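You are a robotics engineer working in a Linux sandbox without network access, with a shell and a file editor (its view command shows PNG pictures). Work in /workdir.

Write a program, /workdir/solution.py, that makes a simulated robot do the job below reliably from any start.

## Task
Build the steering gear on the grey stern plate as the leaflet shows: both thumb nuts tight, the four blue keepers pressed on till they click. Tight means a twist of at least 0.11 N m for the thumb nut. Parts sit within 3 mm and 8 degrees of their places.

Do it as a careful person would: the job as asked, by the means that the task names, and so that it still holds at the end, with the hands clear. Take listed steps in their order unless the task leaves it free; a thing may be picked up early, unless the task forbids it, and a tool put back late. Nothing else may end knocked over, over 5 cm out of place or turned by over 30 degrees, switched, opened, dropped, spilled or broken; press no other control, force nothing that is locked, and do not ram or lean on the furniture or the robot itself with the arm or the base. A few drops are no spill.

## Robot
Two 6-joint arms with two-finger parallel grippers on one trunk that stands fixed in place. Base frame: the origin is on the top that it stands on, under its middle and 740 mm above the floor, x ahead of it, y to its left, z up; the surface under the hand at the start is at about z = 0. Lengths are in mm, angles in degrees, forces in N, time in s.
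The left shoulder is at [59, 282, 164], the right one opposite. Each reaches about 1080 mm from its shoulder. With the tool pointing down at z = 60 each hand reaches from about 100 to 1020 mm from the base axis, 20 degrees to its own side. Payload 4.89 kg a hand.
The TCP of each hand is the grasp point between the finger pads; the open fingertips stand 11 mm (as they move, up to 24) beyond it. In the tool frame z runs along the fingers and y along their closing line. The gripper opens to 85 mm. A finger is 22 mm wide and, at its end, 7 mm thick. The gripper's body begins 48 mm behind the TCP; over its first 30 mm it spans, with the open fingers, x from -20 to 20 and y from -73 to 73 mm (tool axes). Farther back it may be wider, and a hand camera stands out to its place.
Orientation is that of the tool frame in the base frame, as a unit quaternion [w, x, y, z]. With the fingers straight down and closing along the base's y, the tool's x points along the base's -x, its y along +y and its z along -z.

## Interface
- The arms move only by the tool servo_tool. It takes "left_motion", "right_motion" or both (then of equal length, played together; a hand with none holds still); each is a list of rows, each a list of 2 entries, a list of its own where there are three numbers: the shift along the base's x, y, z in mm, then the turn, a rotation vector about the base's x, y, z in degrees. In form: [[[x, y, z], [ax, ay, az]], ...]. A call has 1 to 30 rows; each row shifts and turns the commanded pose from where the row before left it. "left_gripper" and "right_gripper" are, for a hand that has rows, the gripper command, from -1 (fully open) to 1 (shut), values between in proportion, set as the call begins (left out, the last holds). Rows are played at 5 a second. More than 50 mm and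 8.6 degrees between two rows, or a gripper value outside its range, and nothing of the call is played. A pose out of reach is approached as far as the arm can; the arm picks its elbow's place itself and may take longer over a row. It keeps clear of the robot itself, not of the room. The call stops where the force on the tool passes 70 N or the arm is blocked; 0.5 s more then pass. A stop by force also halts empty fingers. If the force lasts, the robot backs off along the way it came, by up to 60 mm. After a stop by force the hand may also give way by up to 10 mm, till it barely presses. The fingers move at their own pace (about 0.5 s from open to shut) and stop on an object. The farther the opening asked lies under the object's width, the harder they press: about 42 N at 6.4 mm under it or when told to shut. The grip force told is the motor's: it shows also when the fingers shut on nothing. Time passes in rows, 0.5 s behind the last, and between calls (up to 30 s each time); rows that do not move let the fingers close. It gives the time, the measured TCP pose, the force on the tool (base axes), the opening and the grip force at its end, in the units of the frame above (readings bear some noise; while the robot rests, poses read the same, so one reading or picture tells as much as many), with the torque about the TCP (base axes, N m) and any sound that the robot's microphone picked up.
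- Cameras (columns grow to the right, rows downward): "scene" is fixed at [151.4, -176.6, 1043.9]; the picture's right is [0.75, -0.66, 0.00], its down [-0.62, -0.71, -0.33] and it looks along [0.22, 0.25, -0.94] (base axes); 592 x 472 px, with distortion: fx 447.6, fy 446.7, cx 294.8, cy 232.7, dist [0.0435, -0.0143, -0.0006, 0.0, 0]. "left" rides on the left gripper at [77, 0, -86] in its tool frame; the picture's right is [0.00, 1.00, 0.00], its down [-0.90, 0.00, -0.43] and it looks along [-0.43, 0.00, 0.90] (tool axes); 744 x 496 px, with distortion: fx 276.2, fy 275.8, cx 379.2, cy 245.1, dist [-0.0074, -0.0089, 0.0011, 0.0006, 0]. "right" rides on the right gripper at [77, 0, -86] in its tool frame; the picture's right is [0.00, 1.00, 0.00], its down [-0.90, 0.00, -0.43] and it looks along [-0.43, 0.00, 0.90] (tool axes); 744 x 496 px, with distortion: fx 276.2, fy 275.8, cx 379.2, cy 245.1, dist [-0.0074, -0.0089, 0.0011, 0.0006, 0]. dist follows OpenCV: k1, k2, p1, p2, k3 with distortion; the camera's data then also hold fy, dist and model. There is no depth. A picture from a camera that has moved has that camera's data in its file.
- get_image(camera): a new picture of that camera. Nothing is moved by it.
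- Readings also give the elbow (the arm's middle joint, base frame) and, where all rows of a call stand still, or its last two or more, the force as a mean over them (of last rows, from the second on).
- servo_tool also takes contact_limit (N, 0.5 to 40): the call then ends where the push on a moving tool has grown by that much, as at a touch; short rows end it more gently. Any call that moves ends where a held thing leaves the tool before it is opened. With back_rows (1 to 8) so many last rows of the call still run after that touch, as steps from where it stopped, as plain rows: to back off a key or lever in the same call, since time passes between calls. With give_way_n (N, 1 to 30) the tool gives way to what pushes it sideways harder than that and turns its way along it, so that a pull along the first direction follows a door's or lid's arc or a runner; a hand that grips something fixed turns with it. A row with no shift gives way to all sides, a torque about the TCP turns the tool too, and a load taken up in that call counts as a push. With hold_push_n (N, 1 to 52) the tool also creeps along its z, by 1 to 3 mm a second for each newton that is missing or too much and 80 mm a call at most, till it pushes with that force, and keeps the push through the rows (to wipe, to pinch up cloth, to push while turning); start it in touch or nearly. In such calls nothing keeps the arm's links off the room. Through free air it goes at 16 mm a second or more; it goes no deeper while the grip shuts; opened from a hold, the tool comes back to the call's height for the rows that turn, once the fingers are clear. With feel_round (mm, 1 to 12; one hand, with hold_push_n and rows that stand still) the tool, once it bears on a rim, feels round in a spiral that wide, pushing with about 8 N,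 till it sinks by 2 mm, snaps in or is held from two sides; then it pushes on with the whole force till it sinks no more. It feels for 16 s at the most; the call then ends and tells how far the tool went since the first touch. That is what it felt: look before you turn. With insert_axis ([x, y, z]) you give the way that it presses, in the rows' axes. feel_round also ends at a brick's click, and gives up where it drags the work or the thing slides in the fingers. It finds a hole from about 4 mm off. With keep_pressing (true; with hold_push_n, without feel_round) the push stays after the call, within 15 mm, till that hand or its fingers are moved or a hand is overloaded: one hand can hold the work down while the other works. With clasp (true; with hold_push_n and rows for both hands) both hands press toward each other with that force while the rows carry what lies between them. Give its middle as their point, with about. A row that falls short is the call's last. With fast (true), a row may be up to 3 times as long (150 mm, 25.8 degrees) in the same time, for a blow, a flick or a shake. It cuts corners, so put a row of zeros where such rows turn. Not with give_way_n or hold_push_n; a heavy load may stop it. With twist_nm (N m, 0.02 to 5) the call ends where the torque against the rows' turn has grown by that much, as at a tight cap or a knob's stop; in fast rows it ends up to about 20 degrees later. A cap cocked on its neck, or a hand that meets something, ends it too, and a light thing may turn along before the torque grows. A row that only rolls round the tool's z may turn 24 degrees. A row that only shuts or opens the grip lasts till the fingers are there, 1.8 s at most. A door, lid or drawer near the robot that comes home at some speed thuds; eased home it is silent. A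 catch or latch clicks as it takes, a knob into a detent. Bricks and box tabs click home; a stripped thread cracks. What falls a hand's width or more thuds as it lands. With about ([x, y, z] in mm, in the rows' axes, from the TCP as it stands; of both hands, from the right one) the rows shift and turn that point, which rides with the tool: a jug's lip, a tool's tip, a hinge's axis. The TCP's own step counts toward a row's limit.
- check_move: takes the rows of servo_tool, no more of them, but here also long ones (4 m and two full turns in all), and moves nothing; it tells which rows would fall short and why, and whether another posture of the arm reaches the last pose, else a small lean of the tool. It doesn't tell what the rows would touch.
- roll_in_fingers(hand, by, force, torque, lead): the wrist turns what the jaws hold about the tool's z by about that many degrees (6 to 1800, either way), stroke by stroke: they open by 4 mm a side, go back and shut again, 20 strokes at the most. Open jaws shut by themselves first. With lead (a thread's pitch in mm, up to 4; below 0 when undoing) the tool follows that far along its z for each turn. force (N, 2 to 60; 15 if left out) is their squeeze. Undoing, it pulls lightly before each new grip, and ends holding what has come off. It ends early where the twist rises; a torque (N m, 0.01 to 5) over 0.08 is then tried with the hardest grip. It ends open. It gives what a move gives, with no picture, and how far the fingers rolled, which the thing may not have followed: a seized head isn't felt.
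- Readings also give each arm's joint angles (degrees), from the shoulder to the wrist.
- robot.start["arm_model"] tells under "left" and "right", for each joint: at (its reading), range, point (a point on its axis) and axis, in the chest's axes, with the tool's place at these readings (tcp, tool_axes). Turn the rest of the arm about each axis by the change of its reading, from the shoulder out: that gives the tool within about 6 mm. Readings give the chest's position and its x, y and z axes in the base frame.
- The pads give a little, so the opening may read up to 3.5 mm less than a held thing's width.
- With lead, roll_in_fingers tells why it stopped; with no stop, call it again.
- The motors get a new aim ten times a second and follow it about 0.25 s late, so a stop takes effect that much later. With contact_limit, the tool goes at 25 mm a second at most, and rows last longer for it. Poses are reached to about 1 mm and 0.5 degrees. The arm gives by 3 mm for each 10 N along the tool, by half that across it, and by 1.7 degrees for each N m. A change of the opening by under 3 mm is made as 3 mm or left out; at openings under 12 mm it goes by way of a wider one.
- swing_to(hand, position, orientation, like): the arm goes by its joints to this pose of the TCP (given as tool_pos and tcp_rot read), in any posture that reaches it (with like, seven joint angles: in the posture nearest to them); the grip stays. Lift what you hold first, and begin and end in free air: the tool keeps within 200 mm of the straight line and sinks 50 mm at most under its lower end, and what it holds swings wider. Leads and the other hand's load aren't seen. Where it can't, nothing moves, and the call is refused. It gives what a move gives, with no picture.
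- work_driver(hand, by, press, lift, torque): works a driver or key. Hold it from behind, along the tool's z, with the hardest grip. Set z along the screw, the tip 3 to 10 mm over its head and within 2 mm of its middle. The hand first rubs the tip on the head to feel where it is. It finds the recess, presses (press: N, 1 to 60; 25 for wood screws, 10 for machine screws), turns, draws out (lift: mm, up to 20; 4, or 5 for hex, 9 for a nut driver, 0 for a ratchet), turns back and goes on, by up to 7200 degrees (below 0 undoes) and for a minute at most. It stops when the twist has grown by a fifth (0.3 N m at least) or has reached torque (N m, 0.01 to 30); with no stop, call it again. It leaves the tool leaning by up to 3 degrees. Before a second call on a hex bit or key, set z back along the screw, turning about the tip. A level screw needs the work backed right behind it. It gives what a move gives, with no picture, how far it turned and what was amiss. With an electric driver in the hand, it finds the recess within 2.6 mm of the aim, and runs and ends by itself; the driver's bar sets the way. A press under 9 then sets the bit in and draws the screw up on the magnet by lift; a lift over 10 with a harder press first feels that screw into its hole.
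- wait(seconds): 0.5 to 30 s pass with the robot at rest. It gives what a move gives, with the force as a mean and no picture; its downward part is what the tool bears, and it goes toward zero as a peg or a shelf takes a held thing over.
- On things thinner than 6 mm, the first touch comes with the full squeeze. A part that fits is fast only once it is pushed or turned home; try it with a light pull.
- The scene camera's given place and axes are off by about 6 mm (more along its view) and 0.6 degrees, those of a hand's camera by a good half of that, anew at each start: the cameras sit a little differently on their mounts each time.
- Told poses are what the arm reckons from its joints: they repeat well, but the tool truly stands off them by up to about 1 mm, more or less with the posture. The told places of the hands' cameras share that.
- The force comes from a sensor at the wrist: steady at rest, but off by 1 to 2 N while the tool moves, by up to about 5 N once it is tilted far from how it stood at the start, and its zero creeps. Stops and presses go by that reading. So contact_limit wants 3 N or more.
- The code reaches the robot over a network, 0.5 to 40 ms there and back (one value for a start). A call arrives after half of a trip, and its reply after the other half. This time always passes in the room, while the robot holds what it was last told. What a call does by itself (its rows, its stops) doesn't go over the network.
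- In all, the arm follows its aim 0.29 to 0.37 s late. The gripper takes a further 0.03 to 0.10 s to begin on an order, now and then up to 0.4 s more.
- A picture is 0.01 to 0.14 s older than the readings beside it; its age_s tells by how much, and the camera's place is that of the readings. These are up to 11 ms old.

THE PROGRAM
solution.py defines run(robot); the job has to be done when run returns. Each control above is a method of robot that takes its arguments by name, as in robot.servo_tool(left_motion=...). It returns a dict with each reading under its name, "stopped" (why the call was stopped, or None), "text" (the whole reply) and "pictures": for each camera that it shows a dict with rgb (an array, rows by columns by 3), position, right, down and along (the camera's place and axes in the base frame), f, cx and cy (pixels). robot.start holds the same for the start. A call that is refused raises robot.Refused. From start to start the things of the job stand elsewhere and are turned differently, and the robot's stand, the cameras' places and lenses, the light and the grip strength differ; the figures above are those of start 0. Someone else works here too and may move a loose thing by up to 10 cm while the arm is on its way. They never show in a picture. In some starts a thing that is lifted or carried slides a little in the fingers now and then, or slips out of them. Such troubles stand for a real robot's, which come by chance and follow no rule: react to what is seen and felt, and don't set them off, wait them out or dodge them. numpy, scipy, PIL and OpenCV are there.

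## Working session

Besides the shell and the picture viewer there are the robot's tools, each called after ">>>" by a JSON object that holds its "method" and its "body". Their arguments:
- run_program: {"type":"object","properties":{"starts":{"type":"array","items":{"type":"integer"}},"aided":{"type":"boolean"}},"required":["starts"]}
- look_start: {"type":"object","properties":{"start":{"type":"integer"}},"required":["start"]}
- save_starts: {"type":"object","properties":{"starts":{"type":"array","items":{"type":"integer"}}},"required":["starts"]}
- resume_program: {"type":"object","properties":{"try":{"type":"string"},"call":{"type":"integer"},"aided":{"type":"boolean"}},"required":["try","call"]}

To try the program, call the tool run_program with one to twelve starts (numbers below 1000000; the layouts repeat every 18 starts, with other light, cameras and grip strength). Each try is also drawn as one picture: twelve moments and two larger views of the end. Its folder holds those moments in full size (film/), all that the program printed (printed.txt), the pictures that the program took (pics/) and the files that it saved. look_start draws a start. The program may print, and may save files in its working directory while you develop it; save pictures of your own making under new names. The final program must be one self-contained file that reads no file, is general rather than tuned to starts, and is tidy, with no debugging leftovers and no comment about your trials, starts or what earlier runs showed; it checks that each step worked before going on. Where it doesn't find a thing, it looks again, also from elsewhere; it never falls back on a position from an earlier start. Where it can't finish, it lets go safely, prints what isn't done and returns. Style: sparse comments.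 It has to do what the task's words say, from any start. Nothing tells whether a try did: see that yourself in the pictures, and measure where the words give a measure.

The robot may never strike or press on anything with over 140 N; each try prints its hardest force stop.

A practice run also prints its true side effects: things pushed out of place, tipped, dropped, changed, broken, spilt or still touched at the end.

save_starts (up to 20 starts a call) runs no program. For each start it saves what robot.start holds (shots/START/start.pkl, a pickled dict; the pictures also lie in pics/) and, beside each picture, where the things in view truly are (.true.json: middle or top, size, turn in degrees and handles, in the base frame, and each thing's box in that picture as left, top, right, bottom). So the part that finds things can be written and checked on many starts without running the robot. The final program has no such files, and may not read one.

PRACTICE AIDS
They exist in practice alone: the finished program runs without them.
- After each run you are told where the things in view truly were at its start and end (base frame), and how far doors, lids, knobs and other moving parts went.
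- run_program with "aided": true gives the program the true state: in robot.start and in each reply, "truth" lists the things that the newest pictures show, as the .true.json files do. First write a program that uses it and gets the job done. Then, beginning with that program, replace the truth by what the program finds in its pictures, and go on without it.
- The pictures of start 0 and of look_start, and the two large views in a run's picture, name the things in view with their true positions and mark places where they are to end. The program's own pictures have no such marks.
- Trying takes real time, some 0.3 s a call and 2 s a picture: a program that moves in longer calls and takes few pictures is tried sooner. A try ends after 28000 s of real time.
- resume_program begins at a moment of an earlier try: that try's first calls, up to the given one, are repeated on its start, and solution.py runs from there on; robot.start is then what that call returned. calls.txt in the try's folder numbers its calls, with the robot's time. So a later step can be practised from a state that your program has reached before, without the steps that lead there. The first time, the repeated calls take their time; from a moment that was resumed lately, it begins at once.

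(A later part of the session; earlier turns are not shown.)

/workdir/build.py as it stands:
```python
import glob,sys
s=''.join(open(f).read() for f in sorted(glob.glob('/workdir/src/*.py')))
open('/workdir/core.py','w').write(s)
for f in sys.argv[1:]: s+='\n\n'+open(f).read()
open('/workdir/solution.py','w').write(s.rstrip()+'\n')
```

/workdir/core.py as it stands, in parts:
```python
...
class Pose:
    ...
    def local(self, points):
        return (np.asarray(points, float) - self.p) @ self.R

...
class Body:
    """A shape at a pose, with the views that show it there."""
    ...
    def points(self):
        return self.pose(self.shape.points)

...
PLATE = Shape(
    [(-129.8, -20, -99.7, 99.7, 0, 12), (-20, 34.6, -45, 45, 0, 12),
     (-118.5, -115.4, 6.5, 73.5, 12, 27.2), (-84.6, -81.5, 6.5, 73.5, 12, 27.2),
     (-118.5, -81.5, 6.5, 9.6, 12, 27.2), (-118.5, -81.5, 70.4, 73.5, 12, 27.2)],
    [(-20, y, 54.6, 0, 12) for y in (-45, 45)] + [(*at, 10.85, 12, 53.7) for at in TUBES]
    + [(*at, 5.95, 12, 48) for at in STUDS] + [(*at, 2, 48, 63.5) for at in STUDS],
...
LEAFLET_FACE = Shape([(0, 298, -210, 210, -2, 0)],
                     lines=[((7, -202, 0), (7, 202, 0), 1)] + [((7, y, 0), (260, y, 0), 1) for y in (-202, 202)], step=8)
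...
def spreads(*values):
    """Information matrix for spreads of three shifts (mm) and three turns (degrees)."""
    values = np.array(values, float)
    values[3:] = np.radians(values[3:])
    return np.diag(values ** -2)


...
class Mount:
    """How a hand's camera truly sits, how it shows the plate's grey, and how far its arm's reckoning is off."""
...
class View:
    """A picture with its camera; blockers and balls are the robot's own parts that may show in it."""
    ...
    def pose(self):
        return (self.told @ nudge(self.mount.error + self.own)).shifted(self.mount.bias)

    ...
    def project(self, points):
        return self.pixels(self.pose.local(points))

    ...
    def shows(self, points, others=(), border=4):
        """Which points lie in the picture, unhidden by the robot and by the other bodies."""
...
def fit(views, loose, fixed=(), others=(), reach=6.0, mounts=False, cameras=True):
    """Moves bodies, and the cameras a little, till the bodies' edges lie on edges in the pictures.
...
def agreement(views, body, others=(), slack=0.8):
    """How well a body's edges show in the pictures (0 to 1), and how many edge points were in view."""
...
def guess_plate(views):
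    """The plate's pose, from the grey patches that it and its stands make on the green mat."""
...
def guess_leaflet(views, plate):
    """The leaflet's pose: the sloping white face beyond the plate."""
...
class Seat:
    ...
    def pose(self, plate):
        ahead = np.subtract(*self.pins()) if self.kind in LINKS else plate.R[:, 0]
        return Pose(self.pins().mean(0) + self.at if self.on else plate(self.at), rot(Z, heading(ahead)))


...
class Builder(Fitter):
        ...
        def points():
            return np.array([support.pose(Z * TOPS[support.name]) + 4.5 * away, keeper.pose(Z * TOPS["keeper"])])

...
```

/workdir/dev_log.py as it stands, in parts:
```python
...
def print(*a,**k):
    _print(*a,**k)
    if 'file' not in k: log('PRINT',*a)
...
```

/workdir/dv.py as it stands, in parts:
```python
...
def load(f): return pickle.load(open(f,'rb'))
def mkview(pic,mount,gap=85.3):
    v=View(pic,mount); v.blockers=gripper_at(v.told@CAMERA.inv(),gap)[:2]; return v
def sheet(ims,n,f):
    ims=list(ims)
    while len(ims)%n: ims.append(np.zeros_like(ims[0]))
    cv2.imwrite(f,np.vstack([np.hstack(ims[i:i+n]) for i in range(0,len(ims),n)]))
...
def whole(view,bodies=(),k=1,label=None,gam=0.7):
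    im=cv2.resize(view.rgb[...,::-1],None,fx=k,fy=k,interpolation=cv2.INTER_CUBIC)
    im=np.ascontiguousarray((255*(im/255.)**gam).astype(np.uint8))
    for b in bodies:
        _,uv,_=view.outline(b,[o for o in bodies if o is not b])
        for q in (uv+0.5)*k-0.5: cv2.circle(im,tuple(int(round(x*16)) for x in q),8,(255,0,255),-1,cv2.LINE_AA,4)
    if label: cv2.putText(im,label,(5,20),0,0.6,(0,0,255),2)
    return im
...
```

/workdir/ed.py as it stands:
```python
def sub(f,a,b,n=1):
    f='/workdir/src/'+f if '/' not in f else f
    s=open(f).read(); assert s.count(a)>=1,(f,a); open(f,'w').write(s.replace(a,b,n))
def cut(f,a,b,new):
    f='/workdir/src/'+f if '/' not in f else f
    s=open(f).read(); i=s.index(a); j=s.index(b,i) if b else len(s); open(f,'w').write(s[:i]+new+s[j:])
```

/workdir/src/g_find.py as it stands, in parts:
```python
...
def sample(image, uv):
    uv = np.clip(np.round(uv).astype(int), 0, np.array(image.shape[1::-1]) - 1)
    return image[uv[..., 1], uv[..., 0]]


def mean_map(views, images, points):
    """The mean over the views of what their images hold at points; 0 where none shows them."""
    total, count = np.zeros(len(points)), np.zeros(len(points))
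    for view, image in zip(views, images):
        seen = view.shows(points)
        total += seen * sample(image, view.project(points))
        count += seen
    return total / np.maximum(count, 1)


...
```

>>> {"method": "run_program", "body": {"starts": [0,1,2,3,4,5,6,7,8]}}

```text
start 0: the program ran to its end; ended at 1570 s after 1159 calls; force stops 0; side effects: none; picture: runs/021_start0/film.png
truly, at the start (base frame, mm): steering servo middle [166.0, -225.0, 32.0], turned -92.0 degrees; rudder bush middle [454.0, -3.0, 14.0], turned 112.0 degrees; rudder bush middle [394.0, -25.0, 14.0], turned 23.0 degrees; red tiller middle [352.0, 324.0, 7.0], turned 81.0 degrees; green tiller middle [476.0, -219.0, 7.0], turned 0.0 degrees; servo horn middle [534.0, -123.0, 10.0], turned 177.0 degrees; tie bar middle [505.0, 70.0, 14.0], turned -90.0 degrees; drag link middle [454.0, 76.0, 14.0], turned -91.0 degrees; thumb nut middle [145.0, 294.0, 11.0], turned -40.0 degrees; thumb nut middle [486.0, -61.0, 11.0], turned 154.0 degrees; link keeper middle [210.0, 134.0, 7.0], turned -88.0 degrees; link keeper middle [465.0, 224.0, 7.0], turned -77.0 degrees; link keeper middle [374.0, -244.0, 7.0], turned 174.0 degrees; link keeper middle [436.0, 175.0, 7.0], turned -3.0 degrees; leaflet middle [667.0, 31.0, 133.0], turned -89.0 degrees; fore deck middle [535.0, 441.0, 9.0], turned -90.0 degrees
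truly, at the end (base frame, mm): steering servo middle [270.0, 110.0, 45.0], turned -90.0 degrees; rudder bush middle [370.0, 120.0, 50.0], turned 80.0 degrees; rudder bush middle [370.0, 19.0, 51.0], turned 0.0 degrees; red tiller middle [351.0, 119.0, 57.0], turned -88.0 degrees; green tiller middle [334.0, 19.0, 55.0], turned -89.0 degrees; servo horn middle [284.0, 95.0, 74.0], turned -92.0 degrees; tie bar middle [328.0, 68.0, 70.0], turned -91.0 degrees; drag link middle [299.0, 56.0, 69.0], turned -91.0 degrees; thumb nut middle [270.0, 151.0, 63.0], turned -93.0 degrees; thumb nut middle [270.0, 69.0, 63.0], turned -159.0 degrees; link keeper middle [300.0, 94.0, 81.0], turned -126.0 degrees; link keeper middle [330.0, 118.0, 80.0], turned -108.0 degrees; link keeper middle [297.0, 18.0, 76.0], turned -124.0 degrees; link keeper middle [327.0, 18.0, 78.0], turned -44.0 degrees; leaflet middle [667.0, 31.0, 133.0], turned -89.0 degrees; wheelhouse roof middle [280.0, 390.0, 12.0], turned -90.0 degrees
Trouble while trying to fit the green tiller: the green tiller isn't where it was
The steering gear is built.
calls 1159 time 1569.6 cpu 136

start 1: the program ran to its end; ended at 1835 s after 1338 calls; force stops 0; side effects: none; picture: runs/021_start1/film.png
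truly, at the start (base frame, mm): steering servo middle [166.0, -190.0, 32.0], turned 36.0 degrees; rudder bush middle [150.0, -52.0, 14.0], turned 163.0 degrees; rudder bush middle [202.0, -123.0, 14.0], turned 2.0 degrees; red tiller middle [220.0, 98.0, 10.0], turned -12.0 degrees; green tiller middle [370.0, -303.0, 7.0], turned -149.0 degrees; servo horn middle [462.0, -69.0, 10.0], turned 27.0 degrees; tie bar middle [506.0, 49.0, 14.0], turned -92.0 degrees; drag link middle [455.0, 70.0, 15.0], turned -90.0 degrees; thumb nut middle [401.0, 197.0, 11.0], turned 0.0 degrees; thumb nut middle [530.0, -102.0, 11.0], turned 98.0 degrees; link keeper middle [516.0, 229.0, 7.0], turned -139.0 degrees; link keeper middle [170.0, 265.0, 7.0], turned 57.0 degrees; link keeper middle [421.0, -13.0, 7.0], turned 129.0 degrees; link keeper middle [456.0, -8.0, 7.0], turned -80.0 degrees; leaflet middle [667.0, 57.0, 133.0], turned -89.0 degrees; fore deck middle [535.0, 441.0, 9.0], turned -90.0 degrees
truly, at the end (base frame, mm): steering servo middle [270.0, 110.0, 45.0], turned -90.0 degrees; rudder bush middle [370.0, 20.0, 50.0], turned -128.0 degrees; rudder bush middle [370.0, 120.0, 50.0], turned -18.0 degrees; red tiller middle [350.0, 120.0, 57.0], turned -90.0 degrees; green tiller middle [335.0, 20.0, 56.0], turned -89.0 degrees; servo horn middle [285.0, 96.0, 73.0], turned -91.0 degrees; tie bar middle [329.0, 70.0, 70.0], turned -91.0 degrees; drag link middle [299.0, 58.0, 70.0], turned -91.0 degrees; thumb nut middle [270.0, 151.0, 63.0], turned -72.0 degrees; thumb nut middle [270.0, 69.0, 63.0], turned 120.0 degrees; link keeper middle [329.0, 120.0, 80.0], turned -171.0 degrees; link keeper middle [300.0, 95.0, 81.0], turned 54.0 degrees; link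 keeper middle [298.0, 20.0, 77.0], turned 164.0 degrees; link keeper middle [328.0, 20.0, 79.0], turned -126.0 degrees; leaflet middle [667.0, 57.0, 133.0], turned -89.0 degrees; wheelhouse roof middle [280.0, 390.0, 12.0], turned -90.0 degrees
Trouble while trying to fit the bush: the bush isn't where it was
Trouble while trying to fit the red tiller: the right arm didn't arrive: stopped in row 15 (right hand): the arm was blocked (hand on something outside); the commanded pose is now the measured one
Trouble while trying to fit the red tiller: the right arm didn't arrive: stopped in row 16 (right hand): the arm was blocked (hand on something outside); the commanded pose is now the measured one
The steering gear is built.
calls 1338 time 1835.3 cpu 139

start 2: the program did not end by itself; ended at 18 s after 18 calls; force stops 0; side effects: none; picture: runs/021_start2/film.png
truly, at the start (base frame, mm): steering servo middle [134.0, -131.0, 32.0], turned -176.0 degrees; rudder bush middle [487.0, 210.0, 14.0], turned -174.0 degrees; rudder bush middle [132.0, -60.0, 14.0], turned -46.0 degrees; red tiller middle [146.0, 136.0, 7.0], turned -162.0 degrees; green tiller middle [435.0, -431.0, 7.0], turned 27.0 degrees; servo horn middle [285.0, -409.0, 10.0], turned 152.0 degrees; tie bar middle [503.0, -48.0, 14.0], turned -95.0 degrees; drag link middle [455.0, -30.0, 15.0], turned -90.0 degrees; thumb nut middle [177.0, 10.0, 11.0], turned -166.0 degrees; thumb nut middle [222.0, -9.0, 11.0], turned -135.0 degrees; link keeper middle [479.0, 172.0, 7.0], turned -62.0 degrees; link keeper middle [420.0, 223.0, 7.0], turned -127.0 degrees; link keeper middle [533.0, 170.0, 7.0], turned -86.0 degrees; link keeper middle [443.0, -337.0, 7.0], turned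 -166.0 degrees; leaflet middle [638.0, -146.0, 133.0], turned -90.0 degrees; fore deck middle [535.0, 341.0, 9.0], turned -90.0 degrees
truly, at the end (base frame, mm): steering servo middle [134.0, -131.0, 32.0], turned -176.0 degrees; rudder bush middle [487.0, 210.0, 14.0], turned -174.0 degrees; rudder bush middle [132.0, -60.0, 14.0], turned -46.0 degrees; red tiller middle [146.0, 136.0, 7.0], turned -162.0 degrees; green tiller middle [435.0, -431.0, 7.0], turned 27.0 degrees; servo horn middle [285.0, -409.0, 10.0], turned 152.0 degrees; tie bar middle [503.0, -48.0, 14.0], turned -95.0 degrees; drag link middle [455.0, -30.0, 15.0], turned -90.0 degrees; thumb nut middle [177.0, 10.0, 11.0], turned -166.0 degrees; thumb nut middle [222.0, -9.0, 11.0], turned -135.0 degrees; link keeper middle [479.0, 172.0, 7.0], turned -62.0 degrees; link keeper middle [420.0, 223.0, 7.0], turned -127.0 degrees; link keeper middle [533.0, 170.0, 7.0], turned -86.0 degrees; link keeper middle [443.0, -337.0, 7.0], turned -166.0 degrees; wheelhouse roof middle [280.0, 290.0, 12.0], turned -90.0 degrees; leaflet middle [638.0, -146.0, 133.0], turned -90.0 degrees

start 3: the program ran to its end; ended at 1610 s after 1185 calls; force stops 0; side effects: none; picture: runs/021_start3/film.png
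truly, at the start (base frame, mm): steering servo middle [512.0, -255.0, 32.0], turned 52.0 degrees; rudder bush middle [268.0, -54.0, 8.0], turned -161.0 degrees; rudder bush middle [385.0, -102.0, 18.0], turned 132.0 degrees; red tiller middle [118.0, 190.0, 7.0], turned 148.0 degrees; green tiller middle [159.0, -18.0, 7.0], turned 152.0 degrees; servo horn middle [211.0, -157.0, 10.0], turned 11.0 degrees; tie bar middle [517.0, 63.0, 14.0], turned -90.0 degrees; drag link middle [455.0, 70.0, 15.0], turned -90.0 degrees; thumb nut middle [413.0, 58.0, 12.0], turned -178.0 degrees; thumb nut middle [157.0, -121.0, 11.0], turned -111.0 degrees; link keeper middle [396.0, 166.0, 7.0], turned 30.0 degrees; link keeper middle [177.0, 119.0, 7.0], turned 24.0 degrees; link keeper middle [427.0, -235.0, 7.0], turned 37.0 degrees; link keeper middle [487.0, 245.0, 7.0], turned -156.0 degrees; leaflet middle [656.0, 29.0, 133.0], turned -94.0 degrees
truly, at the end (base frame, mm): steering servo middle [270.0, 110.0, 45.0], turned -90.0 degrees; rudder bush middle [369.0, 20.0, 51.0], turned 138.0 degrees; rudder bush middle [370.0, 120.0, 50.0], turned 172.0 degrees; red tiller middle [350.0, 120.0, 57.0], turned -90.0 degrees; green tiller middle [334.0, 21.0, 55.0], turned -91.0 degrees; servo horn middle [285.0, 96.0, 73.0], turned -89.0 degrees; tie bar middle [328.0, 71.0, 70.0], turned -91.0 degrees; drag link middle [299.0, 59.0, 68.0], turned -92.0 degrees; thumb nut middle [270.0, 151.0, 63.0], turned 113.0 degrees; thumb nut middle [270.0, 69.0, 63.0], turned -115.0 degrees; link keeper middle [396.0, 166.0, 7.0], turned 30.0 degrees; link keeper middle [296.0, 22.0, 75.0], turned 19.0 degrees; link keeper middle [326.0, 21.0, 79.0], turned 80.0 degrees; link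 keeper middle [329.0, 120.0, 81.0], turned 174.0 degrees; wheelhouse roof middle [280.0, 390.0, 12.0], turned -90.0 degrees; leaflet middle [656.0, 29.0, 133.0], turned -94.0 degrees
Trouble while trying to fit the keeper: the fingers met something on the way to the keeper
Trouble while trying to fit the keeper: the fingers met something on the way to the keeper
Trouble while trying to fit the keeper: the fingers met something on the way to the keeper
Trouble while trying to fit the keeper: the fingers met something on the way to the keeper
Trouble while trying to fit the keeper: the fingers met something on the way to the keeper
Trouble while trying to fit the keeper: the fingers met something on the way to the keeper
Not done: a keeper isn't fitted; a keeper isn't fast; a keeper isn't fast; a keeper isn't fast; the linkage isn't centred
calls 1185 time 1609.5 cpu 141

start 4: the program ran to its end; ended at 1586 s after 1174 calls; force stops 9, the hardest at 90 N; side effects: none; picture: runs/021_start4/film.png
truly, at the start (base frame, mm): steering servo middle [449.0, -257.0, 32.0], turned -95.0 degrees; rudder bush middle [403.0, 122.0, 14.0], turned 5.0 degrees; rudder bush middle [293.0, -198.0, 18.0], turned -60.0 degrees; red tiller middle [84.0, 214.0, 7.0], turned 102.0 degrees; green tiller middle [234.0, -338.0, 7.0], turned 20.0 degrees; servo horn middle [126.0, 21.0, 10.0], turned -179.0 degrees; tie bar middle [447.0, -24.0, 14.0], turned -99.0 degrees; drag link middle [405.0, -30.0, 15.0], turned -90.0 degrees; thumb nut middle [200.0, 86.0, 11.0], turned 157.0 degrees; thumb nut middle [420.0, -154.0, 11.0], turned -106.0 degrees; link keeper middle [358.0, 241.0, 7.0], turned 119.0 degrees; link keeper middle [402.0, 221.0, 7.0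], turned -147.0 degrees; link keeper middle [354.0, -314.0, 7.0], turned -118.0 degrees; leaflet middle [591.0, -106.0, 133.0], turned -89.0 degrees; fore deck middle [485.0, 341.0, 9.0], turned -90.0 degrees; aft deck middle [355.0, 345.0, 16.0], turned -90.0 degrees
truly, at the end (base frame, mm): steering servo middle [220.0, 10.0, 45.0], turned -90.0 degrees; rudder bush middle [320.0, 20.0, 50.0], turned -41.0 degrees; rudder bush middle [320.0, -80.0, 50.0], turned -4.0 degrees; red tiller middle [300.0, 19.0, 57.0], turned -89.0 degrees; green tiller middle [285.0, -81.0, 56.0], turned -89.0 degrees; servo horn middle [235.0, -4.0, 73.0], turned -91.0 degrees; tie bar middle [278.0, -31.0, 70.0], turned -91.0 degrees; drag link middle [249.0, -43.0, 70.0], turned -92.0 degrees; thumb nut middle [220.0, 51.0, 63.0], turned 96.0 degrees; thumb nut middle [220.0, -31.0, 63.0], turned -83.0 degrees; link keeper middle [247.0, -82.0, 77.0], turned 61.0 degrees; link keeper middle [279.0, 19.0, 80.0], turned 162.0 degrees; link keeper middle [277.0, -81.0, 79.0], turned -62.0 degrees; link keeper middle [250.0, -5.0, 81.0], turned -92.0 degrees; leaflet middle [591.0, -106.0, 133.0], turned -89.0 degrees; wheelhouse roof middle [230.0, 290.0, 12.0], turned -90.0 degrees
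Trouble while trying to press the keeper on: the keeper hasn't clicked on
The steering gear is built.
calls 1174 time 1586.0 cpu 128

start 5: the program ran to its end; ended at 2733 s after 2191 calls; force stops 0; side effects: none; picture: runs/021_start5/film.png
truly, at the start (base frame, mm): steering servo middle [504.0, -130.0, 32.0], turned 121.0 degrees; rudder bush middle [123.0, 193.0, 14.0], turned -156.0 degrees; rudder bush middle [456.0, -39.0, 14.0], turned -62.0 degrees; red tiller middle [266.0, -44.0, 15.0], turned 60.0 degrees; green tiller middle [393.0, -238.0, 7.0], turned -32.0 degrees; servo horn middle [147.0, 52.0, 10.0], turned 38.0 degrees; tie bar middle [498.0, 0.0, 10.0], turned -85.0 degrees; drag link middle [455.0, 70.0, 15.0], turned -90.0 degrees; thumb nut middle [413.0, 18.0, 12.0], turned 142.0 degrees; thumb nut middle [347.0, -45.0, 11.0], turned -55.0 degrees; link keeper middle [218.0, 169.0, 7.0], turned -1.0 degrees; link keeper middle [139.0, 136.0, 7.0], turned 52.0 degrees; link keeper middle [483.0, -332.0, 7.0], turned -22.0 degrees; link keeper middle [206.0, 104.0, 7.0], turned -53.0 degrees; leaflet middle [662.0, -39.0, 133.0], turned -88.0 degrees
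truly, at the end (base frame, mm): steering servo middle [270.0, 110.0, 45.0], turned -90.0 degrees; rudder bush middle [370.0, 20.0, 50.0], turned -111.0 degrees; rudder bush middle [370.0, 120.0, 50.0], turned -82.0 degrees; red tiller middle [350.0, 120.0, 57.0], turned -90.0 degrees; green tiller middle [335.0, 20.0, 56.0], turned -89.0 degrees; servo horn middle [285.0, 95.0, 73.0], turned -90.0 degrees; tie bar middle [328.0, 69.0, 70.0], turned -90.0 degrees; drag link middle [299.0, 57.0, 70.0], turned -92.0 degrees; thumb nut middle [270.0, 151.0, 63.0], turned 87.0 degrees; thumb nut middle [270.0, 69.0, 63.0], turned -120.0 degrees; link keeper middle [300.0, 95.0, 81.0], turned -33.0 degrees; link keeper middle [328.0, 19.0, 79.0], turned 66.0 degrees; link keeper middle [329.0, 120.0, 80.0], turned 32.0 degrees; link keeper middle [298.0, 19.0, 77.0], turned -103.0 degrees; leaflet middle [662.0, -39.0, 133.0], turned -88.0 degrees; wheelhouse roof middle [280.0, 390.0, 12.0], turned -90.0 degrees
Trouble while trying to fit the bush: the right arm didn't arrive: stopped in row 3 (right hand): the held thing left the tool; the commanded pose is now the measured one
Trouble while trying to fit the bush: no bush is in sight
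Trouble while trying to fit the bush: no bush is in sight
Trouble while trying to fit the bush: no bush is in sight
Trouble while trying to fit the red tiller: the right arm didn't arrive: stopped in row 16 (right hand): the held thing left the tool; the commanded pose is now the measured one
Trouble while trying to press the keeper on: the keeper hasn't clicked on
The steering gear is built.
calls 2191 time 2733.3 cpu 277

start 6: the program ran to its end; ended at 1503 s after 1137 calls; force stops 0; side effects: none; picture: runs/021_start6/film.png
truly, at the start (base frame, mm): steering servo middle [478.0, -199.0, 32.0], turned 71.0 degrees; rudder bush middle [118.0, 39.0, 14.0], turned 159.0 degrees; rudder bush middle [476.0, -15.0, 14.0], turned 27.0 degrees; red tiller middle [475.0, 201.0, 7.0], turned -5.0 degrees; green tiller middle [299.0, 198.0, 10.0], turned 138.0 degrees; servo horn middle [508.0, -94.0, 10.0], turned -39.0 degrees; tie bar middle [501.0, 75.0, 14.0], turned -93.0 degrees; drag link middle [460.0, 67.0, 15.0], turned -92.0 degrees; thumb nut middle [297.0, 252.0, 15.0], turned -179.0 degrees; thumb nut middle [121.0, -117.0, 11.0], turned 102.0 degrees; link keeper middle [536.0, -12.0, 7.0], turned 62.0 degrees; link keeper middle [579.0, 178.0, 7.0], turned 107.0 degrees; link keeper middle [216.0, -207.0, 7.0], turned 71.0 degrees; link keeper middle [231.0, 84.0, 7.0], turned 25.0 degrees; leaflet middle [661.0, -78.0, 133.0], turned -91.0 degrees
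truly, at the end (base frame, mm): steering servo middle [270.0, 110.0, 45.0], turned -90.0 degrees; rudder bush middle [370.0, 20.0, 50.0], turned 149.0 degrees; rudder bush middle [370.0, 120.0, 50.0], turned -2.0 degrees; red tiller middle [350.0, 120.0, 57.0], turned -90.0 degrees; green tiller middle [335.0, 20.0, 56.0], turned -90.0 degrees; servo horn middle [285.0, 96.0, 73.0], turned -90.0 degrees; tie bar middle [329.0, 69.0, 70.0], turned -91.0 degrees; drag link middle [299.0, 58.0, 69.0], turned 89.0 degrees; thumb nut middle [270.0, 69.0, 63.0], turned 155.0 degrees; thumb nut middle [270.0, 151.0, 63.0], turned 140.0 degrees; link keeper middle [329.0, 119.0, 80.0], turned 35.0 degrees; link keeper middle [328.0, 19.0, 79.0], turned 155.0 degrees; link keeper middle [298.0, 19.0, 77.0], turned 57.0 degrees; link keeper middle [300.0, 96.0, 81.0], turned 17.0 degrees; wheelhouse roof middle [280.0, 390.0, 12.0], turned -90.0 degrees; leaflet middle [661.0, -78.0, 133.0], turned -91.0 degrees
The steering gear is built.
calls 1137 time 1503.4 cpu 127

start 7: the program ran to its end; ended at 1477 s after 1140 calls; force stops 0; side effects: none; picture: runs/021_start7/film.png
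truly, at the start (base frame, mm): steering servo middle [235.0, -338.0, 32.0], turned 21.0 degrees; rudder bush middle [217.0, 90.0, 14.0], turned -137.0 degrees; rudder bush middle [517.0, -215.0, 14.0], turned 171.0 degrees; red tiller middle [515.0, 240.0, 7.0], turned -60.0 degrees; green tiller middle [359.0, -75.0, 13.0], turned 31.0 degrees; servo horn middle [436.0, -221.0, 10.0], turned -129.0 degrees; tie bar middle [538.0, 74.0, 3.0], turned -86.0 degrees; drag link middle [460.0, 71.0, 15.0], turned -93.0 degrees; thumb nut middle [149.0, -14.0, 11.0], turned -108.0 degrees; thumb nut middle [248.0, -181.0, 10.0], turned 0.0 degrees; link keeper middle [608.0, 280.0, 7.0], turned 82.0 degrees; link keeper middle [498.0, -1.0, 7.0], turned -21.0 degrees; link keeper middle [203.0, -174.0, 7.0], turned -27.0 degrees; link keeper middle [495.0, -107.0, 7.0], turned -85.0 degrees; leaflet middle [664.0, -29.0, 133.0], turned -91.0 degrees
truly, at the end (base frame, mm): steering servo middle [270.0, 110.0, 45.0], turned -90.0 degrees; rudder bush middle [369.0, 20.0, 50.0], turned -135.0 degrees; rudder bush middle [370.0, 120.0, 50.0], turned -141.0 degrees; red tiller middle [350.0, 120.0, 57.0], turned -90.0 degrees; green tiller middle [334.0, 20.0, 56.0], turned -90.0 degrees; servo horn middle [285.0, 96.0, 73.0], turned -90.0 degrees; tie bar middle [328.0, 70.0, 70.0], turned -91.0 degrees; drag link middle [299.0, 58.0, 70.0], turned -92.0 degrees; thumb nut middle [270.0, 69.0, 63.0], turned -123.0 degrees; thumb nut middle [270.0, 151.0, 63.0], turned 95.0 degrees; link keeper middle [329.0, 120.0, 80.0], turned 44.0 degrees; link keeper middle [297.0, 20.0, 77.0], turned -66.0 degrees; link keeper middle [300.0, 96.0, 81.0], turned 35.0 degrees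; link keeper middle [327.0, 20.0, 79.0], turned -42.0 degrees; leaflet middle [664.0, -29.0, 133.0], turned -91.0 degrees; wheelhouse roof middle [280.0, 390.0, 12.0], turned -90.0 degrees
The steering gear is built.
calls 1140 time 1476.6 cpu 125

start 8: the program ran to its end; ended at 1468 s after 1098 calls; force stops 0; side effects: none; picture: runs/021_start8/film.png
truly, at the start (base frame, mm): steering servo middle [148.0, -32.0, 32.0], turned 73.0 degrees; rudder bush middle [366.0, 278.0, 14.0], turned 97.0 degrees; rudder bush middle [352.0, -379.0, 14.0], turned 16.0 degrees; red tiller middle [285.0, 264.0, 9.0], turned -122.0 degrees; green tiller middle [348.0, 21.0, 21.0], turned 0.0 degrees; servo horn middle [295.0, -268.0, 10.0], turned -116.0 degrees; tie bar middle [441.0, 22.0, 14.0], turned -95.0 degrees; drag link middle [405.0, 20.0, 15.0], turned -90.0 degrees; thumb nut middle [131.0, 258.0, 11.0], turned 77.0 degrees; thumb nut middle [298.0, -361.0, 11.0], turned -1.0 degrees; link keeper middle [153.0, 138.0, 7.0], turned 3.0 degrees; link keeper middle [131.0, 57.0, 7.0], turned -76.0 degrees; link keeper middle [431.0, -71.0, 7.0], turned 156.0 degrees; link keeper middle [183.0, -290.0, 7.0], turned 163.0 degrees; leaflet middle [614.0, -20.0, 133.0], turned -90.0 degrees; fore deck middle [485.0, 391.0, 9.0], turned -90.0 degrees
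truly, at the end (base frame, mm): steering servo middle [220.0, 60.0, 45.0], turned -90.0 degrees; rudder bush middle [320.0, 70.0, 50.0], turned 37.0 degrees; rudder bush middle [320.0, -30.0, 50.0], turned 79.0 degrees; red tiller middle [300.0, 70.0, 57.0], turned -91.0 degrees; green tiller middle [285.0, -30.0, 56.0], turned -89.0 degrees; servo horn middle [234.0, 45.0, 73.0], turned -90.0 degrees; tie bar middle [279.0, 20.0, 70.0], turned -91.0 degrees; drag link middle [249.0, 7.0, 70.0], turned -92.0 degrees; thumb nut middle [220.0, 19.0, 63.0], turned 109.0 degrees; thumb nut middle [220.0, 101.0, 63.0], turned 64.0 degrees; link keeper middle [278.0, -31.0, 79.0], turned 19.0 degrees; link keeper middle [248.0, -31.0, 77.0], turned -8.0 degrees; link keeper middle [279.0, 70.0, 80.0], turned -157.0 degrees; link keeper middle [250.0, 45.0, 81.0], turned 135.0 degrees; leaflet middle [614.0, -20.0, 133.0], turned -90.0 degrees; wheelhouse roof middle [230.0, 340.0, 12.0], turned -90.0 degrees
Trouble while trying to fit the green tiller: the right arm didn't arrive: stopped in row 15 (right hand): the arm was blocked (hand on something outside); the commanded pose is now the measured one
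The steering gear is built.
calls 1098 time 1468.3 cpu 123
```

View /workdir/runs/021_start0/film.png

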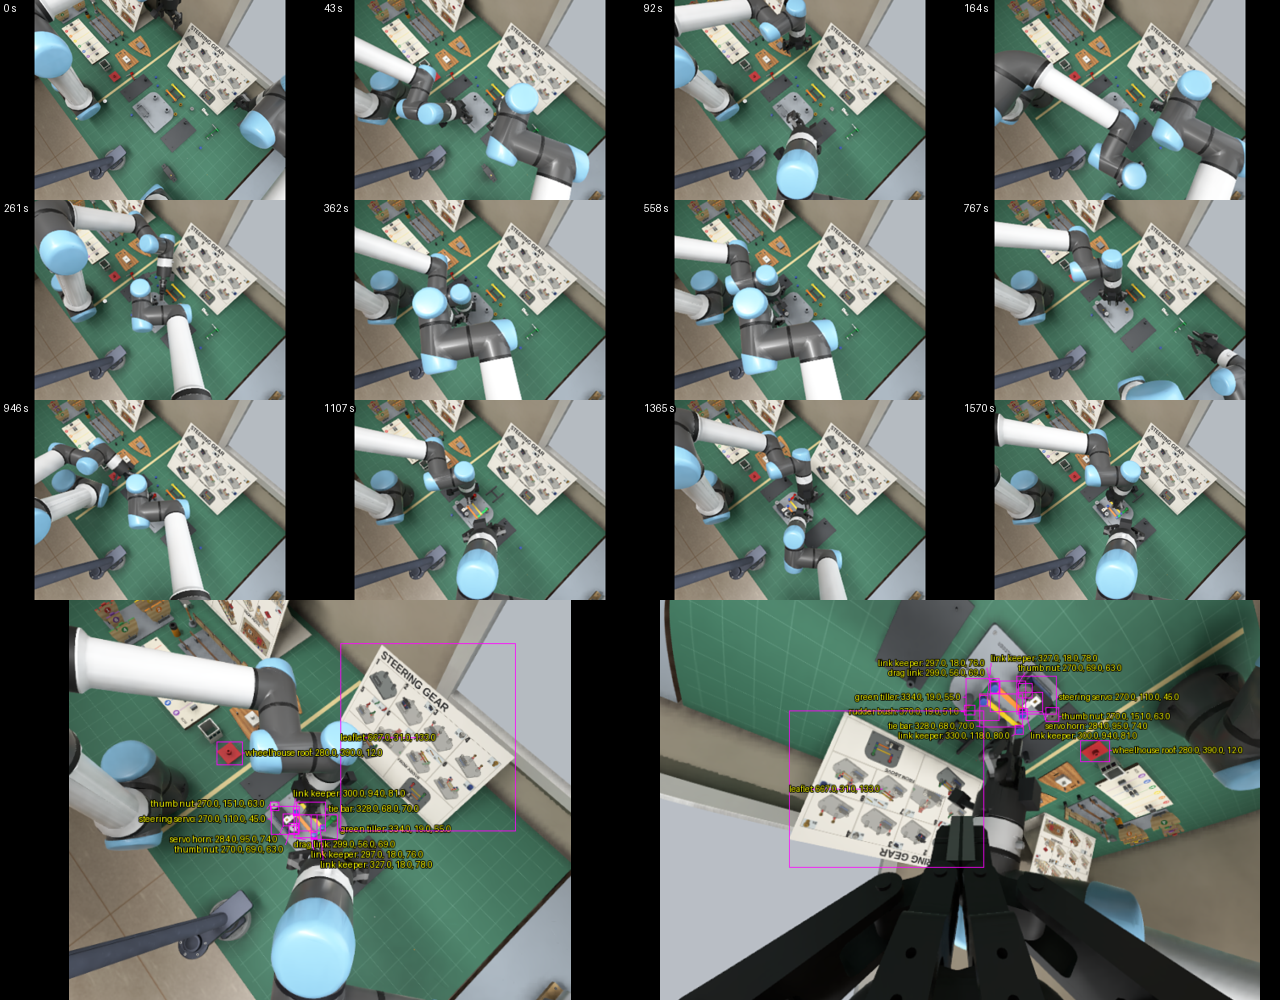

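```bash
cd /workdir; ls runs/021_start2 runs/021_start2/pics; cat runs/021_start2/printed.txt | tail; tail -5 runs/021_start2/calls.txt; cut -c1-200 runs/021_start2/log.txt | tail -8; tail -3 runs/020_start2/calls.txt runs/020_start0/calls.txt runs/020_start1/calls.txt runs/020_start9/calls.txt; dmesg 2>/dev/null | tail -5 | cut -c1-200
```

```text
runs/021_start2:
calls.txt
film
film.png
log.txt
pics
printed.txt
solution.py

runs/021_start2/pics:
000_left.json
000_left.png
000_right.json
000_right.png
000_scene.json
000_scene.png
007_left.json
007_left.png
011_left.json
011_left.png
016_right.json
016_right.png
021_right.json
021_right.png
14 13.3 s get_image
15 13.4 s check_move
16 16.6 s servo_tool
17 17.6 s wait
18 17.6 s get_image
#4 5s l serv glide<travel p[355.1  60.1 335.9] F[-0.6 -0.3  0.1] T[ 0.06 -0.07  0.  ] g85.1/0.1  left joints allow a turn about the tool's z of: [210.0, -140.0]
#5 6s l wait look_from<find_fixtures p[355.2  60.1 335.9] F[-0.4 -0.3  0.1] T[ 0.05 -0.05  0.  ] g85.1/0.0  
#8 9s l serv glide<travel p[329.5  94.6 335.9] F[-0.2  0.6  0.2] T[-0.08 -0.04 -0.01] g85.1/0.0  left joints allow a turn about the tool's z of: [110.0, -230.0]
#9 10s l wait look_from<find_fixtures p[329.7  94.8 335.9] F[-0.2  0.6  0.3] T[-0.09 -0.04  0.  ] g85.1/0.1  
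#12 12s r serv glide<travel p[354.7 -59.8 336. ] F[ 0.6  0.2 -0.5] T[-0.02  0.08 -0.01] g85.1/0.0  right joints allow a turn about the tool's z of: [140.0, -210.0]
#13 13s r wait look_from<find_fixtures p[354.8 -60.1 335.9] F[ 0.9  0.1 -0.7] T[-0.01  0.12 -0.01] g85.1/0.0  
#16 17s r serv glide<travel p[329.7 -95.2 335.9] F[0.7 0.6 0.4] T[-0.06  0.11 -0.01] g85.1/0.0  right joints allow a turn about the tool's z of: [230.0, -110.0]
#17 18s r wait look_from<find_fixtures p[329.8 -95.1 335.8] F[0.5 0.7 0. ] T[-0.08  0.07  0.  ] g85.1/0.2  tail: option used in invalid context -- 3
```

```bash
cd /workdir && for s in 0 1 2 9; do echo $s $(tail -n 1 runs/020_start$s/calls.txt); done; cat > t19.py <<'E'
from dv import *
import resource,faulthandler; faulthandler.enable()
from PIL import Image
def mem(): return resource.getrusage(resource.RUSAGE_SELF).ru_maxrss//1024
M={'left':Mount(),'right':Mount()}; vs=[]
for n in ('007_left','011_left','016_right','021_right'):
    p=json.load(open(f'runs/021_start2/pics/{n}.json')); p['rgb']=np.array(Image.open(f'runs/021_start2/pics/{n}.png').convert('RGB'))
    vs.append(mkview(p,M[n[4:]]))
print(mem()); t=time.time(); P=guess_plate(vs); print(P.p,mem(),time.time()-t)
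plate=Body(PLATE,P,'plate'); fit(vs, [(plate, spreads(20, 20, 1, 0.1, 0.1, 5))], reach=14, mounts=True); print(agreement(vs,plate,slack=1.5),mem(),time.time()-t)
face = Body(LEAFLET_FACE, guess_leaflet(vs, plate.pose)); print(mem(),time.time()-t)
fit(vs, [(face, spreads(8, 8, 0.5, 0.1, 0.1, 2))], reach=14, cameras=False); print(mem(),time.time()-t)
E
export OMP_NUM_THREADS=1; python3 t19.py 2>&1 | tail -8 | cut -c1-300
```

```text
0 18 17.8 s get_image
1 148 131.7 s get_image
2 113 127.8 s get_image
9 18 19.1 s get_image
113
[370. -30.   0.] 185 1.2717509269714355
(np.float64(0.9108359526432404), 3621) 185 1.5202584266662598
858 8.710274457931519
858 8.762299537658691
```

```bash
cd /workdir && python3 - <<'E'
from ed import *
sub('g_find.py','''    for view, image in zip(views, images):
        seen = view.shows(points)
        total += seen * sample(image, view.project(points))
        count += seen
''','''    for (view, image), i in itertools.product(zip(views, images), range(0, len(points), 10000)):
        some = slice(i, i + 10000)
        seen = view.shows(points[some])
        total[some] += seen * sample(image, view.project(points[some]))
        count[some] += seen
''')
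E
python3 build.py dev_log.py; export OMP_NUM_THREADS=1; python3 t19.py 2>&1 | tail -3 | cut -c1-300
for s in 1 8; do echo == $s; grep -n -B9 -A2 "was blocked" runs/021_start$s/log.txt | grep -vE "CONFIRM|wait" | sed -E "s/ (left|right) joints allow.*//; s/ +/ /g" | cut -c1-230; done; grep PICK runs/021_start[18]/log.txt | grep tiller | sed -E 's/ +/ /g'
```

```text
(np.float64(0.9108359526432404), 3621) 129 1.4321115016937256
161 6.9411725997924805
161 6.994086980819702
== 1
368-#498 728s l serv glide<take p[-289.16 -156.46 71.58] F[ 0.1 -0.2 1.3] T[ 0. -0.01 0. ] g27.6/0.0 
369-#499 730s l serv feel<take p[-288.64 -152.54 48.48] F[ 0.7 -0.1 1.3] T[0.01 0.08 0.02] g27.6/0.1 
370-#500 731s l serv feel<take p[-288.35 -152.74 44.88] F[0.5 0.3 1.1] T[-0.06 0.06 0.01] g27.6/0.1 
371-#501 732s l serv grip<take p[-288.35 -152.74 44.88] F[ 0.9 -0.3 1.5] T[0.04 0.12 0.02] g18.8/25.0 
372-#502 734s l serv glide<pick p[-288.53 -152.34 50.58] F[ 0.1 0.8 -0.3] T[-0.1 0. -0.03] g18.8/25.1 
373-#503 735s l serv glide<pick p[-288.35 -152.26 80.88] F[0.2 1.4 0.2] T[-0.2 0.02 -0.03] g18.8/24.6 
374-#505 739s l serv glide<travel p[ 4.68 -52.23 112.94] F[-0.9 0.2 0.9] T[-0.03 -0.19 0. ] g18.8/24.6 
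375-#506 740s r serv grip<post_watcher p[ 39.52 -223.08 340.35] F[-0.5 0.8 -0.8] T[-0.12 -0.06 -0.01] g19.6/0.0 
376:#508 744s r serv glide<travel p[237.39 -77.68 354.19] F[-2.5 -1.3 0.9] T[ 0.11 -0.23 -0.24] g19.6/0.1 stopped in row 11 (right hand): the arm was blocked (hand on something outside)
377-#510 746s r serv glide<travel p[137.56 -81.03 151.66] F[ 0.2 -1. 1.2] T[ 0. -0.08 -0.07] g19.6/0.1 
--
424-#564 829s r serv glide<travel p[ 118.36 -314.93 164.09] F[ 0.1 0.1 -0.2] T[-0.02 0.02 0.01] g24.8/0.1 
426-#568 834s r serv glide<travel p[ 118.29 -276.13 164.71] F[ 0.5 -0.5 -0.9] T[0.04 0.03 0.01] g24.8/0.1 
428-#572 838s r serv glide<travel p[ 156.99 -277.15 165. ] F[-0.1 -0.7 -0.6] T[ 0.09 0.01 -0.02] g24.8/0.0 
430-FIND 4 {'red tiller': 1} [('red ', 0.79, array([ 136., -297., 6.]), 88)]
431-PICK red tiller at [ 151.03 -283.01 6.98] right lean 58/30 score -0.05 tip [0. 3.61 7.15] to [ 0.4 50.4 63.11] cpu 72
432-#575 843s r serv grip<take p[ 156.99 -277.15 164.9 ] F[ 0.1 -1.2 -0.1] T[ 0.18 0.03 -0.05] g24.8/0.0 
433:#577 846s r serv glide<travel p[ 210.99 -312.89 139.84] F[ 0. -1.2 0.8] T[ 0.14 -0.07 -0.13] g24.8/0.2 stopped in row 15 (right hand): the arm was blocked (hand on something outside)
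434:PRINT Trouble while trying to fit the red tiller: the right arm didn't arrive: stopped in row 15 (right hand): the arm was blocked (hand on something outside); the commanded pose is now the measured one
436-#579 848s l serv withdraw<recover p[-25.71 103.17 419.81] F[ 2.3 -1.1 -1.5] T[ 0.09 0.18 -0.01] g28.0/0.1 
438:#581 851s r serv withdraw<recover p[ 197.5 -312.55 143.47] F[-0.2 -1.9 0. ] T[ 0.25 -0.01 -0.19] g24.8/0.2 stopped in row 2 (right hand): the arm was blocked (hand on something outside)
439-#582 852s r serv withdraw<recover p[ 197.34 -312.46 159.07] F[ 0. -2.1 0.1] T[ 0.24 0.02 -0.23] g24.8/0.1 
440-#584 856s l serv glide<travel p[-48.32 1.4 166.81] F[ 0.8 -0.2 -0.7] T[ 0.06 0.11 -0.02] g28.0/0.0 
--
444-#592 865s l serv glide<travel p[-51.21 -1.51 166.62] F[-0.1 0.6 0.5] T[-0.08 -0.02 -0.05] g28.0/0.1 
446-#596 873s l serv glide<travel p[-48.02 -0.5 165.21] F[-1.2 0.6 0.4] T[-0.09 -0.2 0. ] g28.0/0.0 
447-#597 874s l serv glide<travel p[-47.41 -1.2 167.21] F[-0.1 0.3 0.6] T[-0.04 -0.06 0. ] g28.0/0.1 
449-REVIEW r37 4 ser 0.82 [-99.5 40.2 11.9] nut 0.83 [-100. -0.9 51.9] nut 0.79 [-100.1 81.4 51.5] bus 0.83 [-0.9 47.7 35.4] bus 0.84 [ -0.3 -49.8 35.1]
450-STEP fit the red tiller call 599 t 875.5 cpu 74
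451-PICK red tiller at [ 151.03 -283.01 6.98] right lean 48/40 score -0.11 tip [0. 2.53 8.81] to [ 0.39 50.43 63.52] cpu 74
452-#600 878s r serv grip<take p[ 197.44 -312.46 159.47] F[-0.1 -1.9 -0.2] T[ 0.23 0.03 -0.21] g24.8/0.0 
453:#602 882s r serv glide<travel p[ 199.54 -316.85 150.87] F[ 0.7 -1.3 0.7] T[ 0.16 0.02 -0.11] g24.8/0.1 stopped in row 16 (right hand): the arm was blocked (hand on something outside)
454:PRINT Trouble while trying to fit the red tiller: the right arm didn't arrive: stopped in row 16 (right hand): the arm was blocked (hand on something outside); the commanded pose is now the measured one
456-#604 884s l serv withdraw<recover p[-47.41 -1.2 167.21] F[0. 0.2 0.6] T[-0.02 -0.04 0.01] g28.0/0.1 
458:#606 888s r serv withdraw<recover p[ 196.8 -321.77 166.07] F[ 0.2 -1.4 0.7] T[ 0.15 -0.04 -0.14] g24.8/0.0 stopped in row 4 (right hand): the arm was blocked (hand on something outside)
459-#607 889s r serv withdraw<recover p[ 196.6 -321.67 165.97] F[ 0.4 -1.5 0.7] T[ 0.15 -0.02 -0.13] g24.8/0.0 
460-#609 891s l serv glide<travel p[-47.83 2. 166.51] F[ 1. -0.9 -1. ] T[ 0.11 0.13 -0.04] g28.0/0.0 
== 8
417-#520 767s r serv glide<travel p[ 91.28 -339.34 164.28] F[ 0.4 -0.4 -1.1] T[0.09 0.01 0.01] g14.7/0.1 
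419-#524 772s r serv glide<travel p[ 91.4 -301.14 164.06] F[ 0.5 -0.7 -0.8] T[0.06 0. 0.01] g14.7/0.2 
421-#528 776s r serv glide<travel p[ 130.2 -301.26 163.4 ] F[ 0. -0.1 -0.2] T[ 0. 0. -0.01] g14.7/0.1 
423-FIND 4 {'green tiller': 1} [('gree', 0.82, array([ 110., -320., 6.]), 90)]
424-PICK green tiller at [ 116.32 -354.7 6.97] right lean 60/30 score 0.07 tip [-0. -3.61 7.15] to [ -0.2 -50.11 63.92] cpu 77
425-#531 781s r serv grip<take p[ 130.2 -301.26 163.3 ] F[ 0.2 0.1 -0.1] T[-0.02 0.01 -0.01] g24.8/0.1 
426:#533 785s r serv glide<travel p[ 186.01 -335.61 147.51] F[0.9 0.6 0.8] T[0. 0.05 0.04] g24.8/0.1 stopped in row 15 (right hand): the arm was blocked (hand on something outside)
427:PRINT Trouble while trying to fit the green tiller: the right arm didn't arrive: stopped in row 15 (right hand): the arm was blocked (hand on something outside); the commanded pose is now the measured one
429-#535 787s l serv withdraw<recover p[ 90.23 265.85 419.92] F[0.2 0.9 0.6] T[-0.15 0.05 -0.05] g24.4/0.1 
431:#537 790s r serv withdraw<recover p[ 182.96 -333.45 162.83] F[1. 0.9 1. ] T[-0.02 0.03 0.08] g24.8/0.1 stopped in row 4 (right hand): the arm was blocked (hand on something outside)
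432-#538 791s r serv withdraw<recover p[ 182.96 -333.35 162.93] F[1.1 0.8 0.9] T[-0.01 0.05 0.06] g24.8/0.0 
433-STEP fit the green tiller call 538 t 791.4 cpu 77
runs/021_start1/log.txt:PICK red tiller at [-151.18 7.88 13. ] right lean 12/10 score 0.57 tip [-0. -0.77 19.19] to [ 152.42 -282.32 10.31] cpu 69
runs/021_start1/log.txt:PICK red tiller at [ 151.03 -283.01 6.98] right lean 58/30 score -0.05 tip [0. 3.61 7.15] to [ 0.4 50.4 63.11] cpu 72
runs/021_start1/log.txt:PICK red tiller at [ 151.03 -283.01 6.98] right lean 48/40 score -0.11 tip [0. 2.53 8.81] to [ 0.39 50.43 63.52] cpu 74
runs/021_start1/log.txt:PICK red tiller at [ 151.03 -283.01 6.98] right lean 3/0 score 0.79 tip [-0. -1. 16.9] to [ 157.03 -292.03 10.29] cpu 77
runs/021_start1/log.txt:PICK red tiller at [ 156.04 -292.21 7.17] right lean 60/30 score -0.12 tip [0. 3.61 7.15] to [ 0.39 50.3 63.39] cpu 81
runs/021_start1/log.txt:PICK green tiller at [ -32.7 -383.28 7.6 ] right lean 50/40 score -0.11 tip [0. 2.53 8.81] to [ -0.06 -50.28 63.91] cpu 85
runs/021_start8/log.txt:PICK red tiller at [-19.49 257.35 8.27] left lean 49/40 score -0.05 tip [0. 2.53 8.81] to [-0.19 49.65 63.87] cpu 66
runs/021_start8/log.txt:PICK green tiller at [ 51.82 -23.06 11.81] right lean 19/0 score 0.54 tip [ 0. 1. -14.] to [ 116.95 -354.45 9.6 ] cpu 73
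runs/021_start8/log.txt:PICK green tiller at [ 116.32 -354.7 6.97] right lean 60/30 score 0.07 tip [-0. -3.61 7.15] to [ -0.2 -50.11 63.92] cpu 77
runs/021_start8/log.txt:PICK green tiller at [ 116.32 -354.7 6.97] right lean 41/50 score -0.27 tip [ 0.89 -3.31 6.55] to [ -0.2 -50.11 63.92] cpu 77
```

```bash
cd /workdir && cat > t20.py <<'E'
from dv import *
from PIL import Image
def pic(f):
    p=json.load(open(f+'.json')); p['rgb']=np.array(Image.open(f+'.png').convert('RGB')); return View(p,Mount())
ims=[]
for f,P in (('shots/1/pics/000_scene',(370,70)),('shots/8/pics/000_scene',(320,20)),('runs/021_start1/pics/007_left',(370,70)),('runs/021_start1/pics/016_right',(370,70))):
    if not glob.glob(f+'.png'): f=sorted(glob.glob(f.rsplit('/',1)[0]+'/*'+f.rsplit('_',1)[1]+'.png'))[0][:-4]
    v=pic(f); k=1.5 if 'scene' in f else 1.2
    im=whole(v,k=k)
    for x in range(300,651,50):
        pts=np.array([(P[0]+x,P[1]+y,0) for y in range(-900,900,10)]); ok=v.pose.local(pts)[:,2]>50
        uv=v.project(pts[ok])*k
        for q in uv: cv2.circle(im,tuple(int(a) for a in q),1,(0,0,255) if x%100==0 else (255,0,0),-1)
        q=v.project(np.array([P[0]+x,P[1]-350,0.]))*k; cv2.putText(im,str(x),tuple(int(a) for a in q),0,0.45,(0,255,255),1)
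    c=np.zeros((708,893,3),np.uint8); c[:im.shape[0],:im.shape[1]]=im[:708,:893]; ims.append(c)
sheet(ims,2,'v/a.png')
E
python3 t20.py 2>&1 | tail -3
```

```text
(no output)
```

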